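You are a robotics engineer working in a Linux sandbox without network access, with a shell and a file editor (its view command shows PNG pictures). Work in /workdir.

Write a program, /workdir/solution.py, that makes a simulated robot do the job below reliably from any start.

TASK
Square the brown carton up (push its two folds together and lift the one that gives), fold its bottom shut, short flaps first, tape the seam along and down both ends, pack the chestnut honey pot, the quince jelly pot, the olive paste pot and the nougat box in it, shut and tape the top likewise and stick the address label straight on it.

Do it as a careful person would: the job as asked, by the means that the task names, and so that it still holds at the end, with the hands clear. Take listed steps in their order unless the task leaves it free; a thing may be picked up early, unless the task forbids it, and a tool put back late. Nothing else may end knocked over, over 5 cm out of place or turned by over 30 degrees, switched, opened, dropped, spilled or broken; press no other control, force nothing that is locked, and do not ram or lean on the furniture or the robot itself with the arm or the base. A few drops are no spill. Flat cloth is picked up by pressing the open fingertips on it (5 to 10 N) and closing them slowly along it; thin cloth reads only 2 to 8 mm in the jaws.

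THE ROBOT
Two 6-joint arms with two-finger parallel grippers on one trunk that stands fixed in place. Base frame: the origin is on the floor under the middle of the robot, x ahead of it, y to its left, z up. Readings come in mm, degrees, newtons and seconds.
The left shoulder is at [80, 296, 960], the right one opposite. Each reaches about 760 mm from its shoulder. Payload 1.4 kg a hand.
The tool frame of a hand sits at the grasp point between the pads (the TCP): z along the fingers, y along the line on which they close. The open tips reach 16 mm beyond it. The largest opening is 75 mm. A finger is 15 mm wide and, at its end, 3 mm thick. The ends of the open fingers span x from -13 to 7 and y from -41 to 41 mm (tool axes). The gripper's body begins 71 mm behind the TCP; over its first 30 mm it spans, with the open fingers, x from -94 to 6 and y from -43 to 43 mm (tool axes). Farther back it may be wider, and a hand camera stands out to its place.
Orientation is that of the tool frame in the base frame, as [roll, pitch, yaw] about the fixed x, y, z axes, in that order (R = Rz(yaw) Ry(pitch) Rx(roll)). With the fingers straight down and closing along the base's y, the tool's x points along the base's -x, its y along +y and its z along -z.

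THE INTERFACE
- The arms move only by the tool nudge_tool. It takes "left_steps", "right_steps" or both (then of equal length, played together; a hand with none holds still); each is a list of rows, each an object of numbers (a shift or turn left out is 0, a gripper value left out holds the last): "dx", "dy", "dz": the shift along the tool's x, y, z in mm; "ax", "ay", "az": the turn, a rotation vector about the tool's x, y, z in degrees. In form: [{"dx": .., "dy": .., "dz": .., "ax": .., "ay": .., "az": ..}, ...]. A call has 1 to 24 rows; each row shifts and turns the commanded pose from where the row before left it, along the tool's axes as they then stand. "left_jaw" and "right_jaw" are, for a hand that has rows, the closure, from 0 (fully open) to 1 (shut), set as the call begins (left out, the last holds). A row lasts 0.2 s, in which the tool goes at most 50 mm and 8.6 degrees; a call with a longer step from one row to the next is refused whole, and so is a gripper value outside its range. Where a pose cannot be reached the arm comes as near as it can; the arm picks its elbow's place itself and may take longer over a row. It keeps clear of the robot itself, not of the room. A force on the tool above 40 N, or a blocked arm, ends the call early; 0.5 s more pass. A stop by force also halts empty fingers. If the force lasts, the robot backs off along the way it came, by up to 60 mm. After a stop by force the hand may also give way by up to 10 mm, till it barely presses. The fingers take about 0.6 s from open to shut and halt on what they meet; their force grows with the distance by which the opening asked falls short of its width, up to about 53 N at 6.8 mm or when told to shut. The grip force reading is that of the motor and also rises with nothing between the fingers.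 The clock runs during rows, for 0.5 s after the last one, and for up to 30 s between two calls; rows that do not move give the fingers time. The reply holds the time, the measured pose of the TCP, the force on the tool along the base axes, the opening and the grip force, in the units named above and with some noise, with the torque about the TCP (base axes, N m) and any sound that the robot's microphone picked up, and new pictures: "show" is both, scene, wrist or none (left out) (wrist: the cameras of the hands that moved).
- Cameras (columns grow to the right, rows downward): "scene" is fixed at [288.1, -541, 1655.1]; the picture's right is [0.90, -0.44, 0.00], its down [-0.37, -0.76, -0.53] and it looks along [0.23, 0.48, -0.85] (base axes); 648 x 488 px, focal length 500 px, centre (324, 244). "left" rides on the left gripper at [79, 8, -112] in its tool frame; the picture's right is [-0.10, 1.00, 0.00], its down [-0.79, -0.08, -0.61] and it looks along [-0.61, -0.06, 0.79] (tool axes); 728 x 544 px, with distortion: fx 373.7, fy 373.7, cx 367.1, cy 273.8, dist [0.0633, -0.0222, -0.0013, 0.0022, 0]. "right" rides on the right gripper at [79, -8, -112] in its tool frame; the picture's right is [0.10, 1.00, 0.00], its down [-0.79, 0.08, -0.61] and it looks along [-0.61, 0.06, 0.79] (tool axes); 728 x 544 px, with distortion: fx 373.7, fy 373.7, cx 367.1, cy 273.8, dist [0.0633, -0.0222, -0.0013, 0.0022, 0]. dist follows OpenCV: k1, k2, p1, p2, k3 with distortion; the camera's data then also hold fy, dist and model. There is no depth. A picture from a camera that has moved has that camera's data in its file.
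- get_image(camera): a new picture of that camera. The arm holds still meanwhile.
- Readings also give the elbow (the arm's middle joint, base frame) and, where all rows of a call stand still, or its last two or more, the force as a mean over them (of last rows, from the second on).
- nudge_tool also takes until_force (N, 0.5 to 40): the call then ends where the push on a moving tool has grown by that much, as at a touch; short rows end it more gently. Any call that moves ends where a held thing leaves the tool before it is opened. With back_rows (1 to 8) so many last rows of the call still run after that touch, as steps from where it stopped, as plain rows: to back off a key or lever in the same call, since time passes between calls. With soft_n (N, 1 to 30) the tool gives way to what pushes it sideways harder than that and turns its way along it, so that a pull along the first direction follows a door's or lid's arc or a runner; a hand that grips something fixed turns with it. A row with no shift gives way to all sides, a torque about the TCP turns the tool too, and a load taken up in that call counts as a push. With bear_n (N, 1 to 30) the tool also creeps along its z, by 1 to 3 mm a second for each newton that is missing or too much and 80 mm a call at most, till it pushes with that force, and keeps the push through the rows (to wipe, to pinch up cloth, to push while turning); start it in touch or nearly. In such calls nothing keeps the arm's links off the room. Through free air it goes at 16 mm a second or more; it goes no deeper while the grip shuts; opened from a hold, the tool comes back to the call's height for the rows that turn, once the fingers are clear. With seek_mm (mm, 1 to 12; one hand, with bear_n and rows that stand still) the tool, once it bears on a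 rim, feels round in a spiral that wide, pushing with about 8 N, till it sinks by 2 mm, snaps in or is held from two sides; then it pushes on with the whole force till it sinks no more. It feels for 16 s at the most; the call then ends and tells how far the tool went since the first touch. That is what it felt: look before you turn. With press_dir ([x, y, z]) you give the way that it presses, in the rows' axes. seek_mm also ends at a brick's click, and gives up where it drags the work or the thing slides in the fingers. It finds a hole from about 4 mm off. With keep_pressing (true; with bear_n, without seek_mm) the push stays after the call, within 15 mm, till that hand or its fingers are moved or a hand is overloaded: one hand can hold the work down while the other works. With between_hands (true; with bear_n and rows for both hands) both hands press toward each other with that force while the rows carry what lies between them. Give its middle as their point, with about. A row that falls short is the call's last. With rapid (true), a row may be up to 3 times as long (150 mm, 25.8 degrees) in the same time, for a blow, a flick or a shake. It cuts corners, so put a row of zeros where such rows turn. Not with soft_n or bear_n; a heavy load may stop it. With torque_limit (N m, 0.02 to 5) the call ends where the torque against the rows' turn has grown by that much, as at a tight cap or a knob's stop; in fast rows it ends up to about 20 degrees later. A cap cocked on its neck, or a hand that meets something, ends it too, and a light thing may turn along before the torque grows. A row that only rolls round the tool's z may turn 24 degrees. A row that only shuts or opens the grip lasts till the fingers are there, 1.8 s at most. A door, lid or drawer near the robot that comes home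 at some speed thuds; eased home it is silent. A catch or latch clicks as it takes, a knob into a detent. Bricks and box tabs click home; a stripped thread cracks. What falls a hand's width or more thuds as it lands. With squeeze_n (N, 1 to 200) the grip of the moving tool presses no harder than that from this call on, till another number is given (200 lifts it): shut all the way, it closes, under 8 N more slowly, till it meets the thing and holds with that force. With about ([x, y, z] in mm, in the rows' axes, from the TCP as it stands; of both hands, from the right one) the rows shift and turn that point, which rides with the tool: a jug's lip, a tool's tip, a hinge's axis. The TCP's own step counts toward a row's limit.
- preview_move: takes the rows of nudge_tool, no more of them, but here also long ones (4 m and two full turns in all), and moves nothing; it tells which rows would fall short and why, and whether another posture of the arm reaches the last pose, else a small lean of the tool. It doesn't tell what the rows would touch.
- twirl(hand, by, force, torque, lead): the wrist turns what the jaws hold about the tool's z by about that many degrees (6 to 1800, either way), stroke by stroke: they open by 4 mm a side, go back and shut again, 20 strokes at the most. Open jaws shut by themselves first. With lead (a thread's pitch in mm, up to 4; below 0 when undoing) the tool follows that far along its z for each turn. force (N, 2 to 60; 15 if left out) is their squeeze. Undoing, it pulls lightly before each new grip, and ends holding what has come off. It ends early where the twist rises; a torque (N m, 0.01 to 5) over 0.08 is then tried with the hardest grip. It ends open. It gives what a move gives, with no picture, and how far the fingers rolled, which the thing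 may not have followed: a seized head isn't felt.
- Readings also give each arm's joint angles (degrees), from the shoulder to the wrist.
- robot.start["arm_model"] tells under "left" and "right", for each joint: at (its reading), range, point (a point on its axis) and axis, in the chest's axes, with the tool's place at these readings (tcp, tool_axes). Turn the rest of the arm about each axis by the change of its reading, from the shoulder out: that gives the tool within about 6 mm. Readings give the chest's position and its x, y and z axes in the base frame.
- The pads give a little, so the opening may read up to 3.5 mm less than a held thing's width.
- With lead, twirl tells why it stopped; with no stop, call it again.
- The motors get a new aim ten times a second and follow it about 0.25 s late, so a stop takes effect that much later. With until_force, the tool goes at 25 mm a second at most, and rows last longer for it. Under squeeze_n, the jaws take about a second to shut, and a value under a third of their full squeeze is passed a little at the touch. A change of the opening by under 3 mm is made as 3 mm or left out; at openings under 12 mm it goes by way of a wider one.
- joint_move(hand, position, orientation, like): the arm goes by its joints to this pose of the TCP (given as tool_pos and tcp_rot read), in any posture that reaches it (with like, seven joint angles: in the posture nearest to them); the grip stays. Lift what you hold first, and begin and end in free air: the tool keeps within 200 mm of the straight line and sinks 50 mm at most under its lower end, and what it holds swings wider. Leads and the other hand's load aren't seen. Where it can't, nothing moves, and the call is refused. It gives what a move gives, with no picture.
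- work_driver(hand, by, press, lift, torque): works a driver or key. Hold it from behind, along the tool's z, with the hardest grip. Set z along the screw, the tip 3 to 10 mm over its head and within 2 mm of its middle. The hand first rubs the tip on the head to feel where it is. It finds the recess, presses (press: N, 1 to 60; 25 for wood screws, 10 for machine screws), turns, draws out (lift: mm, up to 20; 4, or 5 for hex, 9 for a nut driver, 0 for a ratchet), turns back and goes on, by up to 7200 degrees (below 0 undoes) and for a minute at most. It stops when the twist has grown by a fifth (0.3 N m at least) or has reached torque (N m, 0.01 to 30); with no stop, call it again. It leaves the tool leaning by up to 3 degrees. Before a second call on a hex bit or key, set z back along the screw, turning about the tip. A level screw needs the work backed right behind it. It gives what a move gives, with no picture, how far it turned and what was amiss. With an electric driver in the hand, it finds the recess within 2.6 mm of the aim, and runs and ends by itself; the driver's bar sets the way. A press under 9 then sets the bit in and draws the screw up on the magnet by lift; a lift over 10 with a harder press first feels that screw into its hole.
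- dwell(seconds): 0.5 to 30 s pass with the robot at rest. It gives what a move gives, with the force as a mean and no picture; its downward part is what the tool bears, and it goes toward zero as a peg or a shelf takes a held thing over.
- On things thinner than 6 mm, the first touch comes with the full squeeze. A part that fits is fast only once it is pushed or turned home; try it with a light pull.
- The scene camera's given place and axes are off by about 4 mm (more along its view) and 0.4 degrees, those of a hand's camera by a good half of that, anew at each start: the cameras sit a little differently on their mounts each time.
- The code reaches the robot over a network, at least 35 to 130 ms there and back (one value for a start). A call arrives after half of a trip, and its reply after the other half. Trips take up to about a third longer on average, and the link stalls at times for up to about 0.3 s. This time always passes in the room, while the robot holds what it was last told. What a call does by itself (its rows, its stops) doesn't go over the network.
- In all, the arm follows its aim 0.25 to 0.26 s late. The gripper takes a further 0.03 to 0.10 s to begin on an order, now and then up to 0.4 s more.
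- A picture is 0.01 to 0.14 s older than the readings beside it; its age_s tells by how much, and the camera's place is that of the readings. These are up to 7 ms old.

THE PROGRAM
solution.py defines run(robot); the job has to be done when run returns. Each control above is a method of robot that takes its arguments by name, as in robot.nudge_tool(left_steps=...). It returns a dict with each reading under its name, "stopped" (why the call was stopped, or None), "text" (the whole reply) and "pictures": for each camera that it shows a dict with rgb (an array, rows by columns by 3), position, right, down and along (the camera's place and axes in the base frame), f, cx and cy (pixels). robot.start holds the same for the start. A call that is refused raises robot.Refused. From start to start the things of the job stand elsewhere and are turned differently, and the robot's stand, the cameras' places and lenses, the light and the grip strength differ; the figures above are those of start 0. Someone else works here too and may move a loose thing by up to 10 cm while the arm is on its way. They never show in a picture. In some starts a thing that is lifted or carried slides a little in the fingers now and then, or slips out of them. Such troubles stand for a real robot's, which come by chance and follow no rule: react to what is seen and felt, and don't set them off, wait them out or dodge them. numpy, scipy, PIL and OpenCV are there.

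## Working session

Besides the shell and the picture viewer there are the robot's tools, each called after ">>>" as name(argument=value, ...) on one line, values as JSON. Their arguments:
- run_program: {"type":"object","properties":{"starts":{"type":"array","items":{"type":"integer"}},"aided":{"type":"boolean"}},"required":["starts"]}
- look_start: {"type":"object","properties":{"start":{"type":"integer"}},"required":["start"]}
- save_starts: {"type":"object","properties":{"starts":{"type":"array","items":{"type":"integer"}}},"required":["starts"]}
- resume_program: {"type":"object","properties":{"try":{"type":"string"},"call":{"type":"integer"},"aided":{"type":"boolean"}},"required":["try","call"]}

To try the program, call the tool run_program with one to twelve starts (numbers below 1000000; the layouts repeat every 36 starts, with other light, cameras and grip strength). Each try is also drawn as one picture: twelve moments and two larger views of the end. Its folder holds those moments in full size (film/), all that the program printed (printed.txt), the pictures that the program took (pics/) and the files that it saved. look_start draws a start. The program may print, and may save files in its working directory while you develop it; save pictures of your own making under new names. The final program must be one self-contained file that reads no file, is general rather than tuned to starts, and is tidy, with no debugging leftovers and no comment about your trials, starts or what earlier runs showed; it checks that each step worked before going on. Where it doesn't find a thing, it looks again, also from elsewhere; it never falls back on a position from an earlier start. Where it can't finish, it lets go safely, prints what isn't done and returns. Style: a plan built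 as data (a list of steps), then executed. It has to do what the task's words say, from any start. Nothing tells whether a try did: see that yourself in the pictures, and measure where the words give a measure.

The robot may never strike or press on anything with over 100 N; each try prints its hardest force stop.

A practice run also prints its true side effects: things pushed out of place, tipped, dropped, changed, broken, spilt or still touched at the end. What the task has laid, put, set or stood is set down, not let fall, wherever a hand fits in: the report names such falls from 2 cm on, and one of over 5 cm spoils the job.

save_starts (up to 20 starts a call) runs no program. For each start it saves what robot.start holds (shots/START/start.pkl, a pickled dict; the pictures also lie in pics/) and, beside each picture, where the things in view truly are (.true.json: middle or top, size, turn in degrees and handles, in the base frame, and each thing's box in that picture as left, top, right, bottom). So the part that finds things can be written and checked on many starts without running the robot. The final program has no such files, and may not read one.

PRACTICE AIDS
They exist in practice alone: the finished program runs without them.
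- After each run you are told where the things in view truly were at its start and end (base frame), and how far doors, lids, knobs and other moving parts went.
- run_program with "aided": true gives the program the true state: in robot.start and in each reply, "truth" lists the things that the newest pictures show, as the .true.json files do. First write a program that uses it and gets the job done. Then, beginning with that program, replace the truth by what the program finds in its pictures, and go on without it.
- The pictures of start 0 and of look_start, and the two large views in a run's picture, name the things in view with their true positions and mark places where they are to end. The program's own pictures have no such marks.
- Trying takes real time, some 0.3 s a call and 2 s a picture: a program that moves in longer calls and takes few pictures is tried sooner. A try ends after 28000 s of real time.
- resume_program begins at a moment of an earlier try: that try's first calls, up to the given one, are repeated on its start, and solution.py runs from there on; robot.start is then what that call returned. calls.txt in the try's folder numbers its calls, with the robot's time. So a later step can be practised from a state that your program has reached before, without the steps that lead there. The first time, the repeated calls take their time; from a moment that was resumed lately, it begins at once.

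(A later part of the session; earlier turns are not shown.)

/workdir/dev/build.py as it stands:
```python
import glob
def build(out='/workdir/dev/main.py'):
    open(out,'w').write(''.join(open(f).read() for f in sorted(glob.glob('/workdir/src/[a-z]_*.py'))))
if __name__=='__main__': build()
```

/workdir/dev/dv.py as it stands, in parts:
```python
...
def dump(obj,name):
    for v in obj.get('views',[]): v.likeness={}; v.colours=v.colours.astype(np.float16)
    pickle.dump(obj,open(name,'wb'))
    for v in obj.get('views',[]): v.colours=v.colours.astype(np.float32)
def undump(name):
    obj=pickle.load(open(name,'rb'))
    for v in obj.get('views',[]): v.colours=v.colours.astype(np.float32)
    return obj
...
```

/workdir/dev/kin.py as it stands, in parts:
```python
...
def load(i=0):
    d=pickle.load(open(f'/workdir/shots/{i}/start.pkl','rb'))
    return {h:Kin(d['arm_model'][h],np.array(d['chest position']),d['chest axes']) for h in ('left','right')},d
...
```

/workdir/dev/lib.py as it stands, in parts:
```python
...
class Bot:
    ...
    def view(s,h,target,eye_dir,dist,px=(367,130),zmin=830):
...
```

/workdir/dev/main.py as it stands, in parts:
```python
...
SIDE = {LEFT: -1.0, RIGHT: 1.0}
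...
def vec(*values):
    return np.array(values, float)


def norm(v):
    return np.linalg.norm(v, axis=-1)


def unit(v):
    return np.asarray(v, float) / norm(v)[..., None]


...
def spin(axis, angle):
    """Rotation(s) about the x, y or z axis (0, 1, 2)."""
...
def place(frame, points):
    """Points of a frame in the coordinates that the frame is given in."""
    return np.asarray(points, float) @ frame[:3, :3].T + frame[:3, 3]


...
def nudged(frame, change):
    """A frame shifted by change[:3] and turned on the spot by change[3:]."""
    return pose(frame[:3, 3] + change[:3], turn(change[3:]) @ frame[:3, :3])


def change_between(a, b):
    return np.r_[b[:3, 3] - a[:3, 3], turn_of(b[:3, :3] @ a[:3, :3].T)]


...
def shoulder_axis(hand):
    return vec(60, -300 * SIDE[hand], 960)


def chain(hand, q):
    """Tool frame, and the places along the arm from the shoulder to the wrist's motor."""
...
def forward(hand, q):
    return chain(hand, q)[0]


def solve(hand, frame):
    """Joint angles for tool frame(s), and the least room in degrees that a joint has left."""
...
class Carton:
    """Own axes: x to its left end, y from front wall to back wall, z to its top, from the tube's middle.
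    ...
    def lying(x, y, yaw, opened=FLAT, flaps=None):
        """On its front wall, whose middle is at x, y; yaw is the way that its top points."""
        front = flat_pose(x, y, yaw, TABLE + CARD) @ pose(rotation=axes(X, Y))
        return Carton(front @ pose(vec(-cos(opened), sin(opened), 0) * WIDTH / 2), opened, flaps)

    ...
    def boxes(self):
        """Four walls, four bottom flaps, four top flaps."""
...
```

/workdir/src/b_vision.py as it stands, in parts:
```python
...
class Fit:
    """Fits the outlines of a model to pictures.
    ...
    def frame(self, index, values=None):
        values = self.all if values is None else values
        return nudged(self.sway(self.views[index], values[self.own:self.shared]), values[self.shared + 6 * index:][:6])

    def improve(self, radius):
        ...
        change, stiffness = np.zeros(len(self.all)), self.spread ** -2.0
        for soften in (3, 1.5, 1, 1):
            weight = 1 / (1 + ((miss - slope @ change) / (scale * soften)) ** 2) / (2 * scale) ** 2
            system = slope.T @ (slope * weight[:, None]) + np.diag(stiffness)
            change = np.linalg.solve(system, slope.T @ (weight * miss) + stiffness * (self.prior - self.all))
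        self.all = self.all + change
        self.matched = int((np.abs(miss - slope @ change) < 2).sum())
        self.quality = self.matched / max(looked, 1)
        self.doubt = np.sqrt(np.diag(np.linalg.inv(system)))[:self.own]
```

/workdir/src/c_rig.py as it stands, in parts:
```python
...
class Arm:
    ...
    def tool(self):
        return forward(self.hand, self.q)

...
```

>>> run_program(starts=[5,21,3], aided=true)

```text
start 5: the program ran to its end; ended at 131 s after 89 calls; force stops 0; side effects: none; picture: runs/020_start5/film.png
truly, at the start (base frame, mm): brown carton middle [368.0, -72.0, 722.0], turned -85.0 degrees; chestnut honey pot middle [424.0, 147.0, 753.0], turned -100.0 degrees; brown carton inside top [324.0, -76.0, 803.0], turned -85.0 degrees; quince jelly pot middle [435.0, 317.0, 753.0], turned -91.0 degrees; olive paste pot middle [496.0, 233.0, 753.0], turned 62.0 degrees; nougat box middle [328.0, 273.0, 755.0], turned -130.0 degrees; address label middle [591.0, 113.0, 795.0], turned -116.0 degrees; brown carton left bottom flap middle [279.0, -49.0, 728.0], turned to 0.0 degrees (shut 90.0, open 0.0); brown carton front bottom flap middle [277.0, -79.0, 722.0], turned to 0.0 degrees (shut 90.0, open 0.0); brown carton left wall middle [366.0, -42.0, 728.0], turned to 2.0 degrees (shut 90.0, open 0.0); brown carton left top flap middle [453.0, -35.0, 728.0], turned to 0.0 degrees (shut 90.0, open 0.0); brown carton back bottom flap middle [290.0, -239.0, 731.0], turned to 0.0 degrees (shut 90.0, open 0.0); brown carton front top flap middle [459.0, -65.0, 722.0], turned to 0.0 degrees (shut 90.0, open 0.0); brown carton back wall middle [381.0, -232.0, 731.0], turned to 178.0 degrees (shut 90.0, open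 0.0); brown carton right bottom flap middle [296.0, -269.0, 725.0], turned to -0.0 degrees (shut 90.0, open 0.0); brown carton right wall middle [383.0, -262.0, 725.0], turned to 2.0 degrees (shut 90.0, open 0.0)
truly, at the end (base frame, mm): chestnut honey pot middle [424.0, 147.0, 753.0], turned -100.0 degrees; brown carton inside top [324.0, -76.0, 803.0], turned -85.0 degrees; quince jelly pot middle [435.0, 317.0, 753.0], turned -91.0 degrees; olive paste pot middle [496.0, 233.0, 753.0], turned 62.0 degrees; nougat box middle [328.0, 273.0, 755.0], turned -130.0 degrees; address label middle [591.0, 113.0, 795.0], turned -116.0 degrees; brown carton back bottom flap middle [290.0, -239.0, 731.0], turned to 0.0 degrees (shut 90.0, open 0.0); brown carton right wall middle [383.0, -262.0, 725.0], turned to 2.0 degrees (shut 90.0, open 0.0); brown carton back wall middle [381.0, -232.0, 731.0], turned to 178.0 degrees (shut 90.0, open 0.0); brown carton right top flap middle [470.0, -255.0, 725.0], turned to -0.0 degrees (shut 90.0, open 0.0); red tape gun middle [481.0, -507.0, 749.0], turned 15.0 degrees; brown carton back top flap middle [472.0, -224.0, 731.0], turned to 0.0 degrees (shut 90.0, open 0.0); brown carton front bottom flap middle [277.0, -79.0, 722.0], turned to 0.0 degrees (shut 90.0, open 0.0); brown carton left bottom flap middle [279.0, -49.0, 728.0], turned to 0.0 degrees (shut 90.0, open 0.0)
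truly, parts that move: brown carton left bottom flap turns from 90 (shut) to 0 (open) degrees: 0 at the start, 0 to 0 on the way, 0 at the end; brown carton front bottom flap turns from 90 (shut) to 0 (open) degrees: 0 at the start, 0 to 0 on the way, 0 at the end; brown carton left wall turns from 90 (shut) to 0 (open) degrees: 2 at the start, 2 to 2 on the way, 2 at the end; brown carton left top flap turns from 90 (shut) to 0 (open) degrees: 0 at the start, 0 to 0 on the way, 0 at the end; brown carton back bottom flap turns from 90 (shut) to 0 (open) degrees: 0 at the start, 0 to 0 on the way, 0 at the end; brown carton front top flap turns from 90 (shut) to 0 (open) degrees: 0 at the start, 0 to 0 on the way, 0 at the end; brown carton back wall turns from 90 (shut) to 0 (open) degrees: 178 at the start, 178 to 178 on the way, 178 at the end; brown carton right bottom flap turns from 90 (shut) to 0 (open) degrees: -0 at the start, -0 to -0 on the way, -0 at the end
128
175

start 21: the program ran to its end; ended at 122 s after 88 calls; force stops 0; side effects: none; picture: runs/020_start21/film.png
truly, at the start (base frame, mm): brown carton middle [474.0, -200.0, 722.0], turned -90.0 degrees; chestnut honey pot middle [474.0, 5.0, 753.0], turned -105.0 degrees; brown carton inside top [430.0, -200.0, 803.0], turned -90.0 degrees; quince jelly pot middle [408.0, 116.0, 753.0], turned -88.0 degrees; olive paste pot middle [479.0, 195.0, 753.0], turned 62.0 degrees; nougat box middle [374.0, 189.0, 755.0], turned 20.0 degrees; address label middle [610.0, 40.0, 795.0], turned -90.0 degrees; brown carton left bottom flap middle [387.0, -170.0, 728.0], turned to 0.0 degrees (shut 90.0, open 0.0); brown carton front bottom flap middle [383.0, -200.0,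 722.0], turned to 0.0 degrees (shut 90.0, open 0.0); brown carton left wall middle [475.0, -170.0, 728.0], turned to 2.0 degrees (shut 90.0, open 0.0); brown carton back bottom flap middle [382.0, -360.0, 731.0], turned to 0.0 degrees (shut 90.0, open 0.0); brown carton back wall middle [473.0, -360.0, 731.0], turned to 178.0 degrees (shut 90.0, open 0.0); brown carton left top flap middle [562.0, -171.0, 728.0], turned to 0.0 degrees (shut 90.0, open 0.0); brown carton front top flap middle [566.0, -201.0, 722.0], turned to 0.0 degrees (shut 90.0, open 0.0); brown carton back top flap middle [565.0, -361.0, 731.0], turned to 0.0 degrees (shut 90.0, open 0.0); label feeder middle [636.0, 40.0, 757.0], turned -90.0 degrees
truly, at the end (base frame, mm): brown carton middle [474.0, -200.0, 722.0], turned -90.0 degrees; chestnut honey pot middle [474.0, 5.0, 753.0], turned -105.0 degrees; brown carton inside top [430.0, -200.0, 803.0], turned -90.0 degrees; quince jelly pot middle [408.0, 116.0, 753.0], turned -88.0 degrees; olive paste pot middle [479.0, 195.0, 753.0], turned 62.0 degrees; nougat box middle [374.0, 189.0, 755.0], turned 20.0 degrees; address label middle [610.0, 40.0, 795.0], turned -90.0 degrees; brown carton back bottom flap middle [382.0, -360.0, 731.0], turned to 0.0 degrees (shut 90.0, open 0.0); brown carton right bottom flap middle [386.0, -390.0, 725.0], turned to -0.0 degrees (shut 90.0, open 0.0); brown carton back wall middle [473.0, -360.0, 731.0], turned to 178.0 degrees (shut 90.0, open 0.0); brown carton front bottom flap middle [383.0, -200.0, 722.0], turned to 0.0 degrees (shut 90.0, open 0.0); brown carton left bottom flap middle [387.0, -170.0, 728.0], turned to 0.0 degrees (shut 90.0, open 0.0); brown carton left wall middle [475.0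, -170.0, 728.0], turned to 2.0 degrees (shut 90.0, open 0.0); brown carton back top flap middle [565.0, -361.0, 731.0], turned to 0.0 degrees (shut 90.0, open 0.0); red tape gun middle [519.0, -566.0, 749.0], turned 10.0 degrees
truly, parts that move: brown carton left bottom flap turns from 90 (shut) to 0 (open) degrees: 0 at the start, 0 to 0 on the way, 0 at the end; brown carton front bottom flap turns from 90 (shut) to 0 (open) degrees: 0 at the start, 0 to 0 on the way, 0 at the end; brown carton left wall turns from 90 (shut) to 0 (open) degrees: 2 at the start, 2 to 2 on the way, 2 at the end; brown carton back bottom flap turns from 90 (shut) to 0 (open) degrees: 0 at the start, 0 to 0 on the way, 0 at the end; brown carton back wall turns from 90 (shut) to 0 (open) degrees: 178 at the start, 178 to 178 on the way, 178 at the end; brown carton left top flap turns from 90 (shut) to 0 (open) degrees: 0 at the start, 0 to 0 on the way, 0 at the end; brown carton front top flap turns from 90 (shut) to 0 (open) degrees: 0 at the start, 0 to 0 on the way, 0 at the end; brown carton back top flap turns from 90 (shut) to 0 (open) degrees: 0 at the start, 0 to 0 on the way, 0 at the end
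53
213

start 3: the program ran to its end; ended at 131 s after 89 calls; force stops 0; side effects: none; picture: runs/020_start3/film.png
truly, at the start (base frame, mm): brown carton middle [395.0, -130.0, 722.0], turned -90.0 degrees; chestnut honey pot middle [265.0, 113.0, 753.0], turned 59.0 degrees; brown carton inside top [350.0, -130.0, 803.0], turned -90.0 degrees; quince jelly pot middle [318.0, 222.0, 753.0], turned 138.0 degrees; olive paste pot middle [236.0, 199.0, 753.0], turned -99.0 degrees; nougat box middle [408.0, 201.0, 755.0], turned 21.0 degrees; address label middle [510.0, 90.0, 795.0], turned -90.0 degrees; brown carton left bottom flap middle [308.0, -100.0, 728.0], turned to 0.0 degrees (shut 90.0, open 0.0); brown carton front bottom flap middle [304.0, -130.0, 722.0], turned to 0.0 degrees (shut 90.0, open 0.0); brown carton left wall middle [395.0, -100.0, 728.0], turned to 2.0 degrees (shut 90.0, open 0.0); brown carton back bottom flap middle [304.0, -290.0, 731.0], turned to 0.0 degrees (shut 90.0, open 0.0); brown carton left top flap middle [482.0, -100.0, 728.0], turned to 0.0 degrees (shut 90.0, open 0.0); brown carton front top flap middle [486.0, -130.0, 722.0], turned to 0.0 degrees (shut 90.0, open 0.0); brown carton back wall middle [395.0, -290.0, 731.0], turned to 178.0 degrees (shut 90.0, open 0.0); label feeder middle [536.0, 90.0, 757.0], turned -90.0 degrees; brown carton back top flap middle [486.0, -290.0, 731.0], turned to 0.0 degrees (shut 90.0, open 0.0)
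truly, at the end (base frame, mm): brown carton middle [395.0, -130.0, 722.0], turned -90.0 degrees; chestnut honey pot middle [265.0, 113.0, 753.0], turned 59.0 degrees; brown carton inside top [350.0, -130.0, 803.0], turned -90.0 degrees; quince jelly pot middle [318.0, 222.0, 753.0], turned 138.0 degrees; olive paste pot middle [236.0, 199.0, 753.0], turned -99.0 degrees; nougat box middle [408.0, 201.0, 755.0], turned 21.0 degrees; address label middle [510.0, 90.0, 795.0], turned -90.0 degrees; brown carton back bottom flap middle [304.0, -290.0, 731.0], turned to 0.0 degrees (shut 90.0, open 0.0); brown carton back wall middle [395.0, -290.0, 731.0], turned to 178.0 degrees (shut 90.0, open 0.0); red tape gun middle [419.0, -516.0, 749.0], turned 10.0 degrees; brown carton back top flap middle [486.0, -290.0, 731.0], turned to 0.0 degrees (shut 90.0, open 0.0); brown carton front bottom flap middle [304.0, -130.0, 722.0], turned to 0.0 degrees (shut 90.0, open 0.0); brown carton left bottom flap middle [308.0, -100.0, 728.0], turned to 0.0 degrees (shut 90.0, open 0.0); brown carton left wall middle [395.0, -100.0, 728.0], turned to 2.0 degrees (shut 90.0, open 0.0); brown carton front top flap middle [486.0, -130.0, 722.0], turned to 0.0 degrees (shut 90.0, open 0.0)
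truly, parts that move: brown carton left bottom flap turns from 90 (shut) to 0 (open) degrees: 0 at the start, 0 to 0 on the way, 0 at the end; brown carton front bottom flap turns from 90 (shut) to 0 (open) degrees: 0 at the start, 0 to 0 on the way, 0 at the end; brown carton left wall turns from 90 (shut) to 0 (open) degrees: 2 at the start, 2 to 2 on the way, 2 at the end; brown carton back bottom flap turns from 90 (shut) to 0 (open) degrees: 0 at the start, 0 to 0 on the way, 0 at the end; brown carton left top flap turns from 90 (shut) to 0 (open) degrees: 0 at the start, 0 to 0 on the way, 0 at the end; brown carton front top flap turns from 90 (shut) to 0 (open) degrees: 0 at the start, 0 to 0 on the way, 0 at the end; brown carton back wall turns from 90 (shut) to 0 (open) degrees: 178 at the start, 178 to 178 on the way, 178 at the end; brown carton back top flap turns from 90 (shut) to 0 (open) degrees: 0 at the start, 0 to 0 on the way, 0 at the end
93
189
```

```bash
cd /workdir && sed -i 's/        self.doubt = np.sqrt(np.diag(np.linalg.inv(system)))\[:self.own\]/        self.system, self.doubt = system, np.sqrt(np.diag(np.linalg.inv(system)))[:self.own]/' src/b_vision.py && python3 dev/build.py && cat > dev/cal1.py <<'E'
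from dv import *
out=[]
for s in (5,21,3):
    d=undump(f'/workdir/runs/020_start{s}/cal.pkl'); T=d['truth']
    def miss(p):
        b=Carton.lying(*p).boxes(); names=['','left wall','back wall','right wall']+[f'{w} {e} flap' for e in ('bottom','top') for w in ('front','left','back','right')]
        return np.concatenate([x.frame[:2,3]-T[('brown carton '+n).strip()]['centre'][:2] for x,n in zip(b,names) if ('brown carton '+n).strip() in T])
    r=least_squares(miss,[400,-100,0]); spot=r.x; print(spot,np.abs(r.fun).max())
    for v in d['views']:
        if v.q is None:
            f=Fit(flat_shape,spot,(.01,.01,.01),[v],16,sway=lambda view,e:nudged(view.read,e),extra_spread=vec(3,3,3,.4,.4,.4),gap=6); print('scene',f.extra,f.quality); continue
        f=Fit(flat_shape,spot,(.01,.01,.01),[v],48,sway=lambda view,e:nudged(view.read,e),extra_spread=vec(15,15,15,4,4,4),gap=6)
        info=f.system[-6:,-6:]-np.diag(f.spread[-6:]**-2.)
        out.append(dict(s=s,h=v.camera,q=v.q,qg=v.qg,read=v.read,frame=f.frame(0),info=info,quality=f.quality,mount=d['mount'][v.camera],n=f.matched))
    del d
pickle.dump(out,open('/workdir/dev/cal.pkl','wb'))
print(np.sort([o['quality'] for o in out])[:20].round(2).tolist(),len(out))
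E
cat > dev/cal2.py <<'E'
from dv import *
np.set_printoptions(precision=2)
D=[o for o in pickle.load(open('/workdir/dev/cal.pkl','rb')) if o['quality']>.88]
def torques(h,q):
    tool,(sh,el,kn,jt,mid,mot)=chain(h,q); side=SIDE[h]
    pts=[(1.3,(sh+el)/2,1),(.9,(kn+jt)/2,2),(.45,(jt+mid)/2,3),(.4,mid,4),(.8,place(tool,(-40,0,-90)),5)]
    ax=spin(2,side*q[0])@Y; w=spin(2,side*q[0])@spin(1,q[1]+q[2]+q[3]-180)@X*-side
    J=[(sh,ax),(el,ax),(jt,ax),(mid,w),(mid,tool[:3,2]*side)]
    return np.r_[0,[sum(np.cross(p-o,-9.81e-3*m*Z)@a for m,p,k in pts if k>i) for i,(o,a) in enumerate(J)]]
for o in D:
    h,q=o['h'],o['q']; f=lambda q:forward(h,q)@o['mount']
    o['J']=np.array([change_between(f(q),f(q+1e-3*e))/1e-3 for e in np.eye(6)]).T
    o['M']=np.kron(np.eye(2),o['read'][:3,:3]); o['y']=change_between(o['read'],o['frame']); o['t']=torques(h,q)
    o['W']=np.linalg.cholesky(o['info']*4+1e-6*np.eye(6)).T
groups=sorted({(o['s'],o['h']) for o in D})
def solve_model(name,own,shared,show=True):
    nO=len(own(D[0])[1]); nS=len(shared(D[0])[1]); N=nO*len(groups)+nS; A=[];b=[]
    for o in D:
        a=np.zeros((6,N)); g=groups.index((o['s'],o['h'])); a[:,g*nO:(g+1)*nO]=own(o)[0]; a[:,N-nS:]=shared(o)[0]
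        C=np.linalg.inv(o['W'].T@o['W'])+np.diag(vec(.5,.5,.5,.05,.05,.05)**2); W=np.linalg.cholesky(np.linalg.inv(C)).T
        A.append(W@a); b.append(W@o['y'])
    sp=np.r_[np.tile(own(D[0])[1],len(groups)),shared(D[0])[1]]; A=np.vstack(A); b=np.concatenate(b)
    H=A.T@A+np.diag(sp**-2.); x=np.linalg.solve(H,A.T@b); r=b-A@x
    print('##',name,'chi',round(float(np.sqrt((r**2).sum()/(len(b)-N))),2),'shared',x[N-nS:],'+-',np.sqrt(np.diag(np.linalg.inv(H)))[N-nS:])
    if show:
        for g,k in enumerate(groups): print('  ',k,x[g*nO:(g+1)*nO])
none=lambda o:(np.zeros((6,0)),[])
cat=lambda *fs:(lambda o:(np.hstack([f(o)[0] for f in fs]),np.concatenate([f(o)[1] for f in fs])))
off=lambda o:(o['J'],[2.]*6); mount=lambda o:(o['M'],[2,2,2,.3,.3,.3])
sag=lambda o:(o['J'][:,1:]*o['t'][1:],[1.]*5)
gain=lambda o:(o['J']*(o['q']-vec(20,30,90,20,90,0))/57.3,[2.]*6)
lash=lambda o:(o['J']*np.tanh((o['qg']-o['q'])/.1),[.5]*6)
lashg=lambda o:(o['J'][:,1:]*np.tanh(o['t'][1:]/.2),[.5]*5)
if __name__=='__main__':
    print(len(D),np.array([o['t'] for o in D]).std(0))
    solve_model('off',off,none); solve_model('off+mount',cat(off,mount),none)
    for n,f in (('sag',sag),('gain',gain),('lash',lash),('lashg',lashg)):
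        solve_model('shared '+n,cat(off,mount),f,0); solve_model('own '+n,cat(off,mount,f),none,0)
E
cd dev && python3 cal1.py && python3 cal2.py
```

```text
[368.2 -72.2   4.5] 0.47213118095055506
scene [ 0.4  3.5 -2.   0.1 -0.   0. ] 0.898989898989899
[ 474.4 -200.5   -0.3] 0.6112823363374673
scene [ 0.5 -0.9 -0.  -0.1 -0.1  0.1] 1.0
[ 395. -130.   -0.] 0.5
scene [ 0.4  0.4 -0.1  0.2 -0.1 -0.1] 0.9705882352941176
[0.78, 0.85, 0.91, 0.91, 0.91, 0.92, 0.92, 0.92, 0.93, 0.93, 0.94, 0.95, 0.95, 0.95, 0.96, 0.96, 0.96, 0.96, 0.96, 0.96] 120
118 [0.   3.82 0.62 0.51 0.29 0.02]
## off chi 5.0 shared [] +- []
   (3, 'left') [-0.13  0.62  0.17 -0.33  0.47 -0.23]
   (3, 'right') [-1.11  1.05 -0.53  0.97 -1.02  3.51]
   (5, 'left') [ 0.94  0.2  -0.07 -0.93  2.64  0.31]
   (5, 'right') [-1.16  1.87 -0.42  2.15  0.12  2.06]
   (21, 'left') [ 0.44 -0.03  0.48 -0.99  0.02 -1.62]
   (21, 'right') [ 0.37  1.36 -0.24 -0.01  1.24  0.76]
## off+mount chi 3.21 shared [] +- []
   (3, 'left') [-0.14  0.36  0.41 -0.33  0.54 -0.21 -0.97 -0.31  1.27 -0.13 -0.05  0.02]
   (3, 'right') [-1.03  0.35 -1.18  2.29 -0.98  3.44 -0.48 -4.15  5.8  -0.13  0.03  0.15]
   (5, 'left') [ 0.88  0.14 -0.09 -0.83  2.51  0.15  2.02 -0.99  0.24 -0.06  0.08 -0.07]
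   (5, 'right') [-1.11  0.33 -2.04  5.22  0.23  2.    0.15 -4.93 16.26  0.16  0.07  0.08]
   (21, 'left') [ 0.46  0.8  -0.36 -0.89  0.08 -1.5  -1.01  1.57 -4.06 -0.17 -0.1   0.03]
   (21, 'right') [ 0.35 -0.13 -0.38  1.37  1.2   0.64 -1.46 -3.59  9.74 -0.19 -0.02  0.08]
## shared sag chi 3.13 shared [-0.02  0.08  0.   -0.47 -0.95] +- [0.   0.01 0.02 0.03 0.55]
## own sag chi 2.93 shared [] +- []
## shared gain chi 3.14 shared [-0.08 -0.19 -0.01 -0.04  0.21 -0.01] +- [0.01 0.03 0.03 0.03 0.02 0.01]
## own gain chi 2.86 shared [] +- []
## shared lash chi 3.17 shared [-0.03 -0.06  0.   -0.07  0.01 -0.04] +- [0.01 0.01 0.01 0.01 0.01 0.01]
## own lash chi 3.13 shared [] +- []
## shared lashg chi 3.15 shared [ 0.09 -0.17  0.15 -0.13 -0.33] +- [0.03 0.43 0.01 0.01 0.13]
## own lashg chi 3.11 shared [] +- []
```

```bash
cd /workdir/dev && cat > cal3.py <<'E'
from cal2 import *
def fit_group(k,model,show=False):
    G=[o for o in D if (o['s'],o['h'])==k]; sp=np.array(model(G[0])[1]); w=np.ones(len(G))
    Ws=[np.linalg.cholesky(np.linalg.inv(np.linalg.inv(o['W'].T@o['W'])+np.diag(vec(.5,.5,.5,.05,.05,.05)**2))).T for o in G]
    for _ in range(8):
        A=np.vstack([W@model(o)[0]*a for W,o,a in zip(Ws,G,w)]); b=np.concatenate([W@o['y']*a for W,o,a in zip(Ws,G,w)])
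        x=np.linalg.solve(A.T@A+np.diag(sp**-2.),A.T@b)
        c=np.array([norm(W@(o['y']-model(o)[0]@x))/6**.5 for W,o in zip(Ws,G)]); w=1/np.sqrt(1+(c/1.5)**2)
    if show:
        for o,a in zip(G,c): print('    ',o['q'].round().astype(int),(o['y']-model(o)[0]@x).round(1),round(a,1),round(o['quality'],2))
    return x,c
def basem(o):
    r=o['read'][:3,3]-shoulder_axis(o['h']); M=np.eye(6); M[:3,3:]=np.array([np.cross(e,r) for e in np.eye(3)]).T*np.pi/180
    return M,[3,3,3,.5,.5,.5]
if __name__=='__main__':
    for n,m in (('off',off),('off+mount',cat(off,mount)),('+base',cat(off,mount,basem)),('+sag',cat(off,mount,sag)),('+gain',cat(off,mount,gain)),('+lash',cat(off,mount,lash))):
        print(n)
        for k in groups:
            x,c=fit_group(k,m); print('  ',k,'med',np.median(c).round(2),'max',c.max().round(1),x.round(1))
    fit_group((5,'right'),cat(off,mount),True)
E
python3 cal3.py
```

```text
off
   (3, 'left') med 2.22 max 3.4 [-0.1  0.6  0.2 -0.3  0.5 -0.2]
   (3, 'right') med 4.15 max 8.0 [-1.1  1.3 -0.8  1.  -1.1  3.5]
   (5, 'left') med 2.45 max 3.4 [ 0.9  0.2 -0.1 -0.8  2.6  0.3]
   (5, 'right') med 8.28 max 13.7 [-1.1  2.3 -1.1  2.4 -0.1  2.1]
   (21, 'left') med 2.55 max 4.5 [ 0.5 -0.1  0.6 -1.   0.1 -1.6]
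   (21, 'right') med 4.81 max 8.6 [ 0.3  1.6 -0.6  0.1  1.2  0.7]
off+mount
   (3, 'left') med 1.9 max 3.2 [-0.1  0.4  0.4 -0.3  0.5 -0.2 -0.9 -0.1  1.3 -0.1 -0.   0. ]
   (3, 'right') med 3.1 max 6.1 [-1.1  0.4 -1.   2.  -1.1  3.3 -0.2 -3.4  4.9 -0.1 -0.   0.1]
   (5, 'left') med 1.86 max 2.6 [ 0.9  0.2 -0.1 -0.8  2.5  0.2  1.7 -1.   0.2 -0.1  0.1 -0. ]
   (5, 'right') med 4.66 max 9.9 [-1.   0.5 -1.5  4.5  0.3  2.  -0.5 -1.9 14.7  0.1  0.1  0.2]
   (21, 'left') med 1.72 max 3.2 [ 0.5  0.8 -0.3 -0.9  0.1 -1.4 -1.3  1.4 -3.9 -0.2 -0.1  0.1]
   (21, 'right') med 1.87 max 5.0 [ 0.4 -0.1 -0.3  1.3  1.2  0.6 -1.8 -3.   9.6 -0.1  0.   0.1]
+base
   (3, 'left') med 1.05 max 3.2 [ 0.   0.4  0.4 -0.4  0.2  0.2 -0.2 -0.4  1.  -0.1 -0.1 -0.1  0.1  0.2  0.2  0.5 -0.7 -0. ]
   (3, 'right') med 1.31 max 3.5 [-0.3  0.6  0.2  1.2 -1.1  4.1 -0.2 -0.2  0.7 -0.1  0.1  0.2  6.2 -3.9 -1.8  0.  -0.7 -0. ]
   (5, 'left') med 1.34 max 3.0 [ 0.5  0.4  0.2 -1.3  2.4 -0.   1.4 -1.6 -0.4 -0.1  0.1  0.  -3.4 -2.5  2.7  0.1 -0.2 -0. ]
   (5, 'right') med 1.2 max 4.7 [ 0.1 -0.2  1.1  3.3  0.   3.2 -0.2  4.3  2.9  0.2  0.2  0.2 17.1 -3.4 -5.5 -0.2 -0.6  0. ]
   (21, 'left') med 1.17 max 2.6 [ 0.2  0.7 -0.2 -1.2 -0.2 -1.4 -0.9  0.9 -3.3 -0.2 -0.1  0.  -3.3 -1.4  1.5  0.5 -0.3 -0. ]
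   (21, 'right') med 1.19 max 4.0 [ 0.3  0.2  0.3  0.9  1.2  0.5 -1.5 -1.1  6.5 -0.2 -0.1  0.   3.4  0.2 -2.2  0.1 -0.5  0. ]
+sag
   (3, 'left') med 1.67 max 2.8 [-0.2 -0.3 -0.1 -0.4  0.5 -0.2 -1.  -0.7  2.3 -0.1  0.   0.1  0.   0.1  0.4  0.3 -0. ]
   (3, 'right') med 2.64 max 4.6 [-1.1  0.7 -0.9  1.7 -1.   3.4  0.  -3.   4.6 -0.2 -0.   0.1 -0.   0.   0.1 -0.8 -0.4]
   (5, 'left') med 1.78 max 2.6 [ 0.9 -0.5 -0.2 -0.9  2.5  0.1  1.7 -1.1  1.1  0.   0.1 -0.   0.   0.   0.3  0.2  0.1]
   (5, 'right') med 3.97 max 8.2 [-1.2  2.3 -0.8  3.4  0.3  1.8 -1.3  0.  11.   0.1  0.1  0.2 -0.2 -0.  -0.5 -1.8  0.1]
   (21, 'left') med 1.54 max 2.9 [ 0.4  0.1 -0.5 -0.9  0.1 -1.5 -1.   1.3 -2.5 -0.1 -0.1  0.   0.   0.1  0.1  0.6 -0.3]
   (21, 'right') med 1.67 max 4.9 [ 0.4  0.2 -0.   0.9  1.2  0.6 -1.8 -2.8  9.1 -0.3  0.   0.1 -0.  -0.   0.  -0.8 -0.9]
+gain
   (3, 'left') med 1.58 max 3.5 [-0.1  0.   0.6 -0.1  0.5 -0.2 -1.  -0.5  2.  -0.1  0.   0.1 -0.1 -0.2 -0.5 -0.5 -0.2 -0. ]
   (3, 'right') med 2.39 max 5.3 [-1.1  0.4 -1.1  2.1 -1.1  3.4  0.5 -3.4  5.2 -0.1 -0.   0.   0.  -0.   0.2 -0.3  0.3  0. ]
   (5, 'left') med 1.81 max 2.4 [ 0.9 -0.   0.2 -0.8  2.5  0.1  1.8 -0.9 -0.2 -0.   0.1 -0.  -0.1 -0.4 -0.5 -0.5 -0.  -0. ]
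   (5, 'right') med 4.14 max 10.8 [-1.2  1.1 -1.7  4.   0.3  1.8 -0.4 -1.  10.6  0.1  0.1  0.1 -0.4 -1.  -0.  -0.1  0.9  0. ]
   (21, 'left') med 1.51 max 3.7 [ 0.2 -0.   0.4 -0.9  0.1 -1.5 -1.   0.3 -1.  -0.1 -0.1  0.   0.5  0.2 -0.1 -0.1 -0.1 -0.1]
   (21, 'right') med 1.51 max 4.5 [ 0.4 -0.  -0.3  1.1  1.2  0.6 -1.8 -3.1  9.5 -0.3  0.   0.1  0.1 -0.   0.1  0.   0.4 -0.1]
+lash
   (3, 'left') med 1.76 max 3.5 [-0.1  0.3  0.5 -0.3  0.6 -0.2 -1.  -0.3  1.8 -0.1 -0.   0.1  0.  -0.  -0.1 -0.1 -0.   0. ]
   (3, 'right') med 2.45 max 6.3 [-1.1  0.5 -1.1  2.  -1.1  3.4 -0.5 -3.3  5.1 -0.  -0.   0.1  0.  -0.1 -0.1 -0.2  0.   0. ]
   (5, 'left') med 1.77 max 2.3 [ 0.9  0.2 -0.1 -0.9  2.6  0.2  1.8 -1.  -0.  -0.   0.1 -0.1 -0.  -0.  -0.  -0.   0.  -0.1]
   (5, 'right') med 4.72 max 11.1 [-1.   0.6 -1.3  4.3  0.3  2.  -1.  -1.8 14.3  0.1  0.1  0.2 -0.1 -0.1  0.2 -0.   0.2 -0.1]
   (21, 'left') med 1.52 max 3.1 [ 0.4  0.8 -0.3 -0.8  0.1 -1.4 -1.4  1.4 -3.8 -0.2 -0.1  0.1 -0.1 -0.  -0.  -0.  -0.1 -0. ]
   (21, 'right') med 1.72 max 4.9 [ 0.3 -0.1 -0.4  1.3  1.2  0.5 -1.6 -3.2  9.7 -0.1  0.   0.1 -0.2  0.   0.1 -0.   0.  -0.1]
     [  3   5 114  50  62  15] [ 2.7 -3.1  1.6  0.1  0.4  0.1] 1.8 0.99
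     [ -4 -40 130  72  62  64] [ 6.8 -3.6 -2.9  0.3  0.2  0.3] 4.3 0.99
     [-54 -29 144  64  35  60] [ 7.2 -3.4 -2.8  1.7  0.1  0.9] 8.6 0.99
     [-44  38  99  72  41  85] [14.8 -2.5  1.8  0.8  0.4  0.2] 9.9 0.92
     [ 3 17 80 75 70 79] [-10.9   5.9   3.3   0.1  -1.6  -0.3] 4.2 0.97
     [ 31  -4 134  34 106  65] [ 1.8  0.8  1.4  0.2  0.3 -0.1] 1.5 1.0
     [  5 -17 155   6  65  72] [ 0.5 -3.1  1.4  0.5  0.8  0.5] 4.1 0.97
     [ 63 -38 135  74 103 104] [ 5.3 -4.  -3.8 -0.3 -0.1  0.1] 5.1 0.98
     [ 68  30  92  71 125 106] [-4.7 -3.9 -2.7  0.2 -1.   0.6] 1.9 1.0
     [ 47  28  95  64 117   2] [ 2.6  0.8  1.  -0.2 -0.3  0.1] 3.4 0.97
     [ 87  16 110  77 132 -48] [ 2.9 -7.3 -1.2 -0.  -1.   0. ] 7.8 0.99
     [ 87 -43 132  79 142 -50] [-0.1 -5.9 -6.4  0.4 -0.2  0.9] 5.1 1.0
     [ 30 -19 117  58 112 -46] [ 5.6 -0.8 -2.2  0.2  0.5  0.4] 3.9 0.99
     [ 11 -40 157  22  82 -71] [ 4.7 -6.4 -4.4  0.5  1.   0.4] 5.5 1.0
     [-10   7 131  23  59 -92] [ 4.1 -2.6  0.   0.4  0.8  0.1] 2.3 1.0
     [ -10  -34  121   66   64 -100] [10.8 -9.4 -4.5  0.8  1.   0.3] 4.0 1.0
     [  2   7  94  77  73 -89] [15.6 -8.4 -1.3  0.5  0.9  0.3] 5.9 1.0
     [ 36  39  73  77  94 -84] [ 9.  -0.5  5.5 -0.2 -0.5 -0.1] 9.1 0.98
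     [  50   10  136   21  112 -104] [ 4.6 -5.2  4.1 -0.6  0.  -0.1] 7.7 0.96
     [-46  -7 126  71  53 -45] [ 8.8 -2.5 -6.1  1.  -0.3  0.7] 6.1 0.98
```

```bash
cd /workdir/dev && cat > cal4.py <<'E'
from cal3 import *
def vecs(o):
    h,q=o['h'],o['q']; tool,(sh,el,kn,jt,mid,mot)=chain(h,q); b=spin(2,SIDE[h]*q[0]); return tool,sh,el,kn,jt,mid,mot,b
def lin(cols,sp): return np.vstack([np.array(cols).T,np.zeros((3,len(cols)))]),[sp]*len(cols)
bxyz=lambda o:lin(list(np.eye(3)),12)
brot=lambda o:(basem(o)[0][:,3:5],[1,1])
txyz=lambda o:lin(list(vecs(o)[0][:3,:3].T),10)
def lens(o):
    tool,sh,el,kn,jt,mid,mot,b=vecs(o); return lin([b@X,b@Y,unit(el-sh),unit(jt-el),unit(mid-jt)],6)
def rot_about(o,p,a):
    return np.r_[np.cross(a,o['read'][:3,3]-p)*np.pi/180,a]
def twist(o):
    tool,sh,el,kn,jt,mid,mot,b=vecs(o)
    return np.array([rot_about(o,sh,unit(el-sh)),rot_about(o,el,unit(jt-el)),rot_about(o,sh,b@X),rot_about(o,jt,unit(mid-jt))]).T,[1.5]*4
crot=lambda o:(o['M'][:,3:],[.3]*3)
if __name__=='__main__':
  for n,m in (('bxyz',cat(off,bxyz)),('bxyz txyz',cat(off,bxyz,txyz,crot)),('bxyz brot',cat(off,bxyz,brot,txyz,crot)),('lens',cat(off,lens,txyz,crot)),('twist',cat(off,twist,txyz,crot)),('bxyz sag',cat(off,bxyz,sag,txyz,crot)),('bxyz lash',cat(off,bxyz,lash,txyz,crot)),('all',cat(off,bxyz,brot,sag,lash,lens,txyz,crot))):
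    print(n)
    for k in groups:
        x,c=fit_group(k,m); print('  ',k[0],k[1][0],np.median(c).round(2),c.max().round(1),' '.join(f'{v:.1f}' for v in x[:-3]))
E
python3 cal4.py
```

```text
bxyz
   3 l 2.04 3.6 -0.3 0.5 0.4 -0.4 0.4 -0.4
   3 r 1.96 5.0 -0.5 0.2 0.3 1.1 -1.1 4.0
   5 l 1.9 4.3 0.6 0.1 0.5 -1.3 2.6 0.1
   5 r 3.01 6.1 -0.1 -0.4 0.6 3.7 0.0 3.0
   21 l 1.8 3.6 0.0 0.9 -0.3 -1.1 -0.1 -2.0
   21 r 3.28 6.7 0.5 0.0 -0.0 1.0 1.2 0.8
bxyz txyz
   3 l 1.6 3.6 -0.4 0.5 0.5 -0.5 0.5 -0.4 -2.0 -1.7 1.8 -0.5 -1.0 1.4
   3 r 2.06 4.3 -0.5 0.2 0.3 1.1 -1.0 4.0 7.3 -3.3 1.3 -0.2 0.6 0.9
   5 l 1.34 3.0 0.4 0.4 0.2 -1.3 2.5 -0.1 -3.7 -3.0 3.1 1.5 1.6 0.7
   5 r 1.68 5.0 -0.1 -0.5 1.1 3.3 0.1 2.8 17.8 -2.9 -3.0 -4.9 0.5 0.5
   21 l 1.28 3.1 0.0 1.0 -0.2 -1.2 -0.0 -1.9 -4.1 -3.0 1.8 1.8 -1.5 -4.1
   21 r 1.67 5.0 0.4 -0.2 0.4 0.8 1.2 0.7 3.7 0.4 1.4 -3.2 -1.7 7.3
bxyz brot
   3 l 1.04 3.2 0.0 0.4 0.4 -0.4 0.2 0.2 0.1 0.3 0.3 0.5 -0.7 -0.2 -0.3 1.1
   3 r 1.31 3.4 -0.3 0.6 0.2 1.2 -1.1 4.2 6.3 -4.1 -2.0 0.0 -0.7 -0.3 -0.2 0.5
   5 l 1.35 3.0 0.5 0.4 0.2 -1.3 2.4 0.0 -3.5 -2.6 3.0 0.1 -0.2 1.4 1.7 0.8
   5 r 1.21 4.8 0.2 -0.3 1.1 3.3 0.0 3.2 17.6 -3.5 -6.0 -0.2 -0.6 -5.2 0.2 -0.9
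   21 l 1.12 2.5 0.2 0.7 -0.2 -1.2 -0.2 -1.5 -3.3 -1.7 1.6 0.5 -0.3 1.5 -0.9 -3.5
   21 r 1.24 4.1 0.3 0.2 0.3 0.9 1.2 0.6 3.1 0.2 -1.9 0.1 -0.5 -3.5 -1.3 6.3
lens
   3 l 1.71 2.8 -0.3 0.7 0.4 -0.5 0.5 -0.4 2.6 -1.7 -0.7 -1.6 -3.5 -0.5 -0.8 1.6
   3 r 2.23 5.2 -0.9 0.3 0.1 1.2 -1.1 3.6 1.9 -1.9 3.0 2.2 -4.9 -0.7 0.8 8.3
   5 l 1.4 2.8 0.7 0.6 -0.2 -1.2 2.5 0.1 3.4 -2.0 -1.4 -3.2 -3.6 0.8 1.9 0.7
   5 r 3.08 7.5 -0.9 -0.6 0.9 3.4 0.1 2.1 11.4 -2.9 2.9 -0.2 -7.7 -4.9 0.2 17.6
   21 l 1.66 3.1 0.3 0.7 -0.2 -0.8 0.0 -1.7 -0.3 -2.4 1.8 -0.8 2.0 1.8 -1.2 -4.4
   21 r 1.9 5.2 0.4 -0.2 0.2 0.8 1.2 0.7 1.5 -0.0 1.5 0.1 -3.1 -3.7 -1.8 11.8
twist
   3 l 1.79 3.0 -0.1 0.4 0.4 -0.3 0.2 -0.3 0.1 0.0 0.4 -0.3 -0.5 -0.9 0.9
   3 r 3.04 5.4 -1.2 0.4 -1.1 2.2 -0.9 3.4 0.1 -0.2 0.4 -0.1 -0.6 0.1 6.3
   5 l 1.6 2.8 1.0 0.2 -0.1 -0.8 2.6 0.1 -0.0 -0.1 0.1 -0.2 0.5 2.3 0.5
   5 r 5.26 10.6 -0.6 0.4 -1.8 4.8 -0.0 2.3 -0.6 -0.3 0.1 -0.4 -7.4 0.2 13.9
   21 l 1.41 3.5 0.3 0.8 -0.3 -1.0 -0.4 -1.5 -0.2 -0.2 0.9 -0.3 1.4 -1.1 -4.6
   21 r 1.88 5.2 0.5 -0.1 -0.4 1.3 1.1 0.6 -0.3 0.2 -0.2 -0.1 -3.9 -1.6 9.9
bxyz sag
   3 l 1.58 3.3 -0.4 -0.4 -0.1 -0.5 0.4 -0.5 -1.6 -2.6 0.9 0.0 0.1 0.4 0.4 0.3 -0.5 -1.1 1.9
   3 r 1.82 3.5 -0.4 -0.2 0.3 1.2 -1.0 4.1 7.8 -3.8 -0.8 0.0 0.0 0.2 -0.7 -0.5 -0.5 0.2 0.0
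   5 l 1.11 2.7 0.4 -0.3 0.2 -1.4 2.5 -0.1 -3.0 -3.9 2.8 0.0 0.0 0.3 0.3 0.6 1.5 1.7 1.0
   5 r 1.48 5.4 -0.1 -0.7 0.8 3.3 0.1 2.8 17.8 -2.9 -3.5 0.0 0.1 0.1 -0.4 0.1 -5.0 0.4 0.2
   21 l 1.14 2.3 -0.0 0.2 -0.3 -0.9 -0.1 -1.9 -3.2 -4.4 -0.0 0.0 0.1 -0.1 0.6 0.2 1.3 -1.4 -4.2
   21 r 1.45 5.0 0.3 -0.4 0.2 0.8 1.2 0.7 4.2 0.3 -0.8 0.0 0.0 0.0 -0.6 -0.9 -3.0 -1.7 5.8
bxyz lash
   3 l 1.46 3.7 -0.4 0.4 0.5 -0.4 0.5 -0.5 -3.1 -1.4 1.6 0.1 -0.0 -0.1 -0.1 -0.0 0.0 -1.0 -1.2 2.6
   3 r 1.71 4.7 -0.4 0.2 0.1 1.2 -1.0 4.0 6.6 -3.7 1.6 -0.0 -0.1 -0.1 -0.1 0.0 -0.0 -0.5 0.4 2.1
   5 l 1.35 2.7 0.5 0.4 0.2 -1.3 2.5 -0.1 -3.7 -3.0 2.9 -0.0 -0.0 0.0 0.0 0.0 -0.0 1.5 1.7 0.5
   5 r 1.61 5.0 -0.1 -0.5 1.0 3.4 0.1 2.8 17.8 -2.8 -3.1 -0.0 0.0 0.0 -0.0 0.0 -0.1 -4.9 0.1 0.4
   21 l 1.25 2.7 -0.0 1.0 -0.2 -1.2 -0.1 -1.9 -4.4 -3.2 2.1 -0.1 -0.1 -0.1 -0.0 -0.0 -0.0 1.8 -1.7 -4.1
   21 r 1.54 4.6 0.3 -0.2 0.4 0.8 1.2 0.6 2.8 0.6 1.9 -0.1 -0.0 0.0 -0.0 0.0 -0.1 -3.2 -1.5 8.2
all
   3 l 0.89 2.9 -0.0 -0.4 0.7 -0.4 0.2 0.2 1.5 -2.3 -3.1 0.2 -0.9 0.0 0.0 0.3 0.5 0.5 0.0 -0.0 -0.0 -0.0 -0.0 0.0 1.9 0.0 -1.4 -1.9 -0.7 -0.5 -0.2 0.2
   3 r 0.85 2.6 -0.3 0.5 -0.5 1.3 -1.1 4.2 7.0 -4.0 -1.6 0.1 -1.0 0.1 0.1 0.3 0.8 0.4 -0.0 -0.0 -0.0 -0.0 -0.0 -0.1 -1.2 -0.1 -1.1 0.1 -0.6 -0.6 -0.8 1.2
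   5 l 0.91 2.0 0.6 0.0 0.1 -1.3 2.4 0.1 1.5 -8.6 0.2 -0.0 -0.2 0.0 0.0 0.4 0.4 0.4 -0.0 0.0 0.0 -0.0 0.0 -0.0 -1.4 0.4 -1.8 -4.5 2.2 1.5 1.8 -4.6
   5 r 1.18 4.8 0.2 0.1 1.0 3.3 0.1 3.2 18.5 -3.4 -5.1 -0.1 -0.9 0.0 -0.0 0.4 0.5 -0.1 -0.1 0.0 -0.0 -0.0 -0.0 -0.1 0.2 0.5 -0.2 -1.8 1.1 -5.1 0.0 -1.0
   21 l 0.91 1.7 0.2 0.1 0.4 -1.0 -0.3 -1.4 -1.4 -4.9 -2.1 0.0 -0.7 0.0 -0.0 -0.1 0.7 0.7 -0.1 -0.1 -0.0 -0.1 -0.0 -0.0 0.8 0.9 -1.1 -1.3 0.5 1.1 -1.1 -5.5
   21 r 0.94 3.0 0.2 -0.2 0.3 0.9 1.2 0.6 5.0 0.9 -2.1 0.1 -0.9 0.1 0.0 0.5 0.7 -0.5 -0.1 -0.0 -0.0 -0.1 -0.0 -0.1 0.9 -0.1 -0.4 -1.8 1.2 -3.6 -1.6 5.3
```

```bash
cd /workdir/dev && cat > cal5.py <<'E'
from cal4 import *
def tilt(o):
    r=o['read'][:3,3]-vec(400,-200,730); return np.array([np.r_[np.cross(e,r)*np.pi/180,e] for e in (X,Y)]).T,[1,1]
def scale(o):
    return lin([(o['read'][:3,3]-vec(400,-200,730))/100],2)
def brotm(o):
    M,s=brot(o); return M*vec(SIDE[o['h']],1),s
def sagb(o):
    tool,sh,el,kn,jt,mid,mot,b=vecs(o); return rot_about(o,sh-Z*70,b@Y)[:,None]*o['t'][1],[1]
own=cat(off,bxyz,txyz,crot)
for n,f in (('none',none),('tilt',tilt),('brot',brotm),('scale',scale),('sag',sag),('lashg',lashg),('lash',lash),('lens',lens),('gain',gain),('brot sag',cat(brotm,sag)),('brot lashg',cat(brotm,lashg)),('brot sag lash lashg',cat(brotm,sag,lash,lashg))):
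    solve_model(n,own,f,0)
solve_model('x',own,cat(brotm,sag,lashg),1)
E
python3 cal5.py; cd ..; python3 - <<'E'
import pickle
for s in (5,21,3):
    d=pickle.load(open(f'/workdir/shots/{s}/start.pkl','rb')); print([ (k,d[k]) for k in d if 'chest' in k], d['left_tool_pos'],d['right_tool_pos'])
E
```

```text
## none chi 2.08 shared [] +- []
## tilt chi 1.8 shared [ 0.04 -0.59] +- [0.02 0.02]
## brot chi 1.78 shared [-0.15 -0.59] +- [0.02 0.02]
## scale chi 2.06 shared [-0.45] +- [0.07]
## sag chi 2.0 shared [ 0.03  0.07  0.15 -0.1  -0.12] +- [0.   0.01 0.02 0.04 0.55]
## lashg chi 2.0 shared [ 0.23  0.11  0.16 -0.02 -0.04] +- [0.03 0.43 0.01 0.01 0.13]
## lash chi 2.04 shared [-0.04 -0.04 -0.04 -0.05 -0.   -0.05] +- [0.01 0.01 0.01 0.01 0.01 0.01]
## lens chi 2.01 shared [-0.8   0.13 -0.32 -1.86 -1.2 ] +- [0.31 0.12 0.21 0.24 0.28]
## gain chi 2.03 shared [-0.01 -0.09 -0.22 -0.14  0.11 -0.03] +- [0.01 0.03 0.03 0.03 0.02 0.01]
## brot sag chi 1.59 shared [ 0.04 -0.9   0.04  0.07  0.33  0.77  2.16] +- [0.03 0.03 0.   0.01 0.02 0.05 0.56]
## brot lashg chi 1.57 shared [ 0.01 -0.87  0.32  0.12  0.23  0.24  0.56] +- [0.02 0.03 0.03 0.43 0.01 0.02 0.13]
## brot sag lash lashg chi 1.47 shared [ 0.05 -0.94  0.03  0.04  0.14  0.38  0.25 -0.05 -0.03 -0.03 -0.04 -0.02 -0.05  0.26  0.09  0.16  0.15  0.31] +- [0.03 0.03 0.   0.01 0.03 0.12 0.93 0.01 0.01 0.01 0.01 0.01 0.01 0.03 0.43 0.02 0.04 0.22]
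## x chi 1.51 shared [ 0.06 -0.93  0.04  0.04  0.15  0.42  0.38  0.27  0.1   0.18  0.15  0.47] +- [0.03 0.03 0.   0.01 0.03 0.12 0.93 0.03 0.43 0.02 0.04 0.22]
   (3, 'left') [-0.01 -0.12  0.59 -0.76  0.27  0.15  0.9  -0.7  -0.57 -0.08 -0.53  1.54 -0.11 -0.05 -0.04]
   (3, 'right') [-0.23  0.27 -0.13  1.23 -1.05  4.2   6.4  -4.47 -0.85 -0.52 -0.7   2.06 -0.06  0.15  0.23]
   (5, 'left') [ 0.79 -0.12  0.28 -1.59  2.31  0.39 -2.   -2.11  1.55  1.18  2.47  1.65 -0.11  0.02 -0.  ]
   (5, 'right') [ 0.1  -0.39  0.84  3.19  0.04  3.07 17.54 -3.34 -4.11 -5.02  0.05  0.74  0.17  0.17  0.22]
   (21, 'left') [ 0.26  0.16 -0.25 -1.22 -0.31 -1.3  -2.08 -2.02 -2.55  0.91 -0.54 -3.45 -0.1  -0.1  -0.04]
   (21, 'right') [ 0.33 -0.17  0.23  0.64  1.22  0.7   3.81  0.66 -1.3  -3.25 -1.36  6.66 -0.19 -0.03 -0.  ]
[('chest position', [0.0, 0.1, 960.0]), ('chest axes', [[1.0, -0.0004, 0.0], [0.0004, 1.0, 0.0], [0.0, 0.0, 1.0]])] [336.7, 259.1, 1002.2] [270.1, -38.9, 959.0]
[('chest position', [-0.1, 0.1, 960.2]), ('chest axes', [[1.0, -0.0004, 0.0], [0.0004, 1.0, 0.0], [0.0, 0.0, 1.0]])] [276.6, 440.4, 1019.9] [345.1, -191.1, 960.0]
[('chest position', [-0.0, 0.1, 959.9]), ('chest axes', [[1.0, 0.0, 0.0], [0.0, 1.0, 0.0], [0.0, 0.0, 1.0]])] [296.9, 152.2, 995.1] [312.3, -118.3, 982.9]
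```

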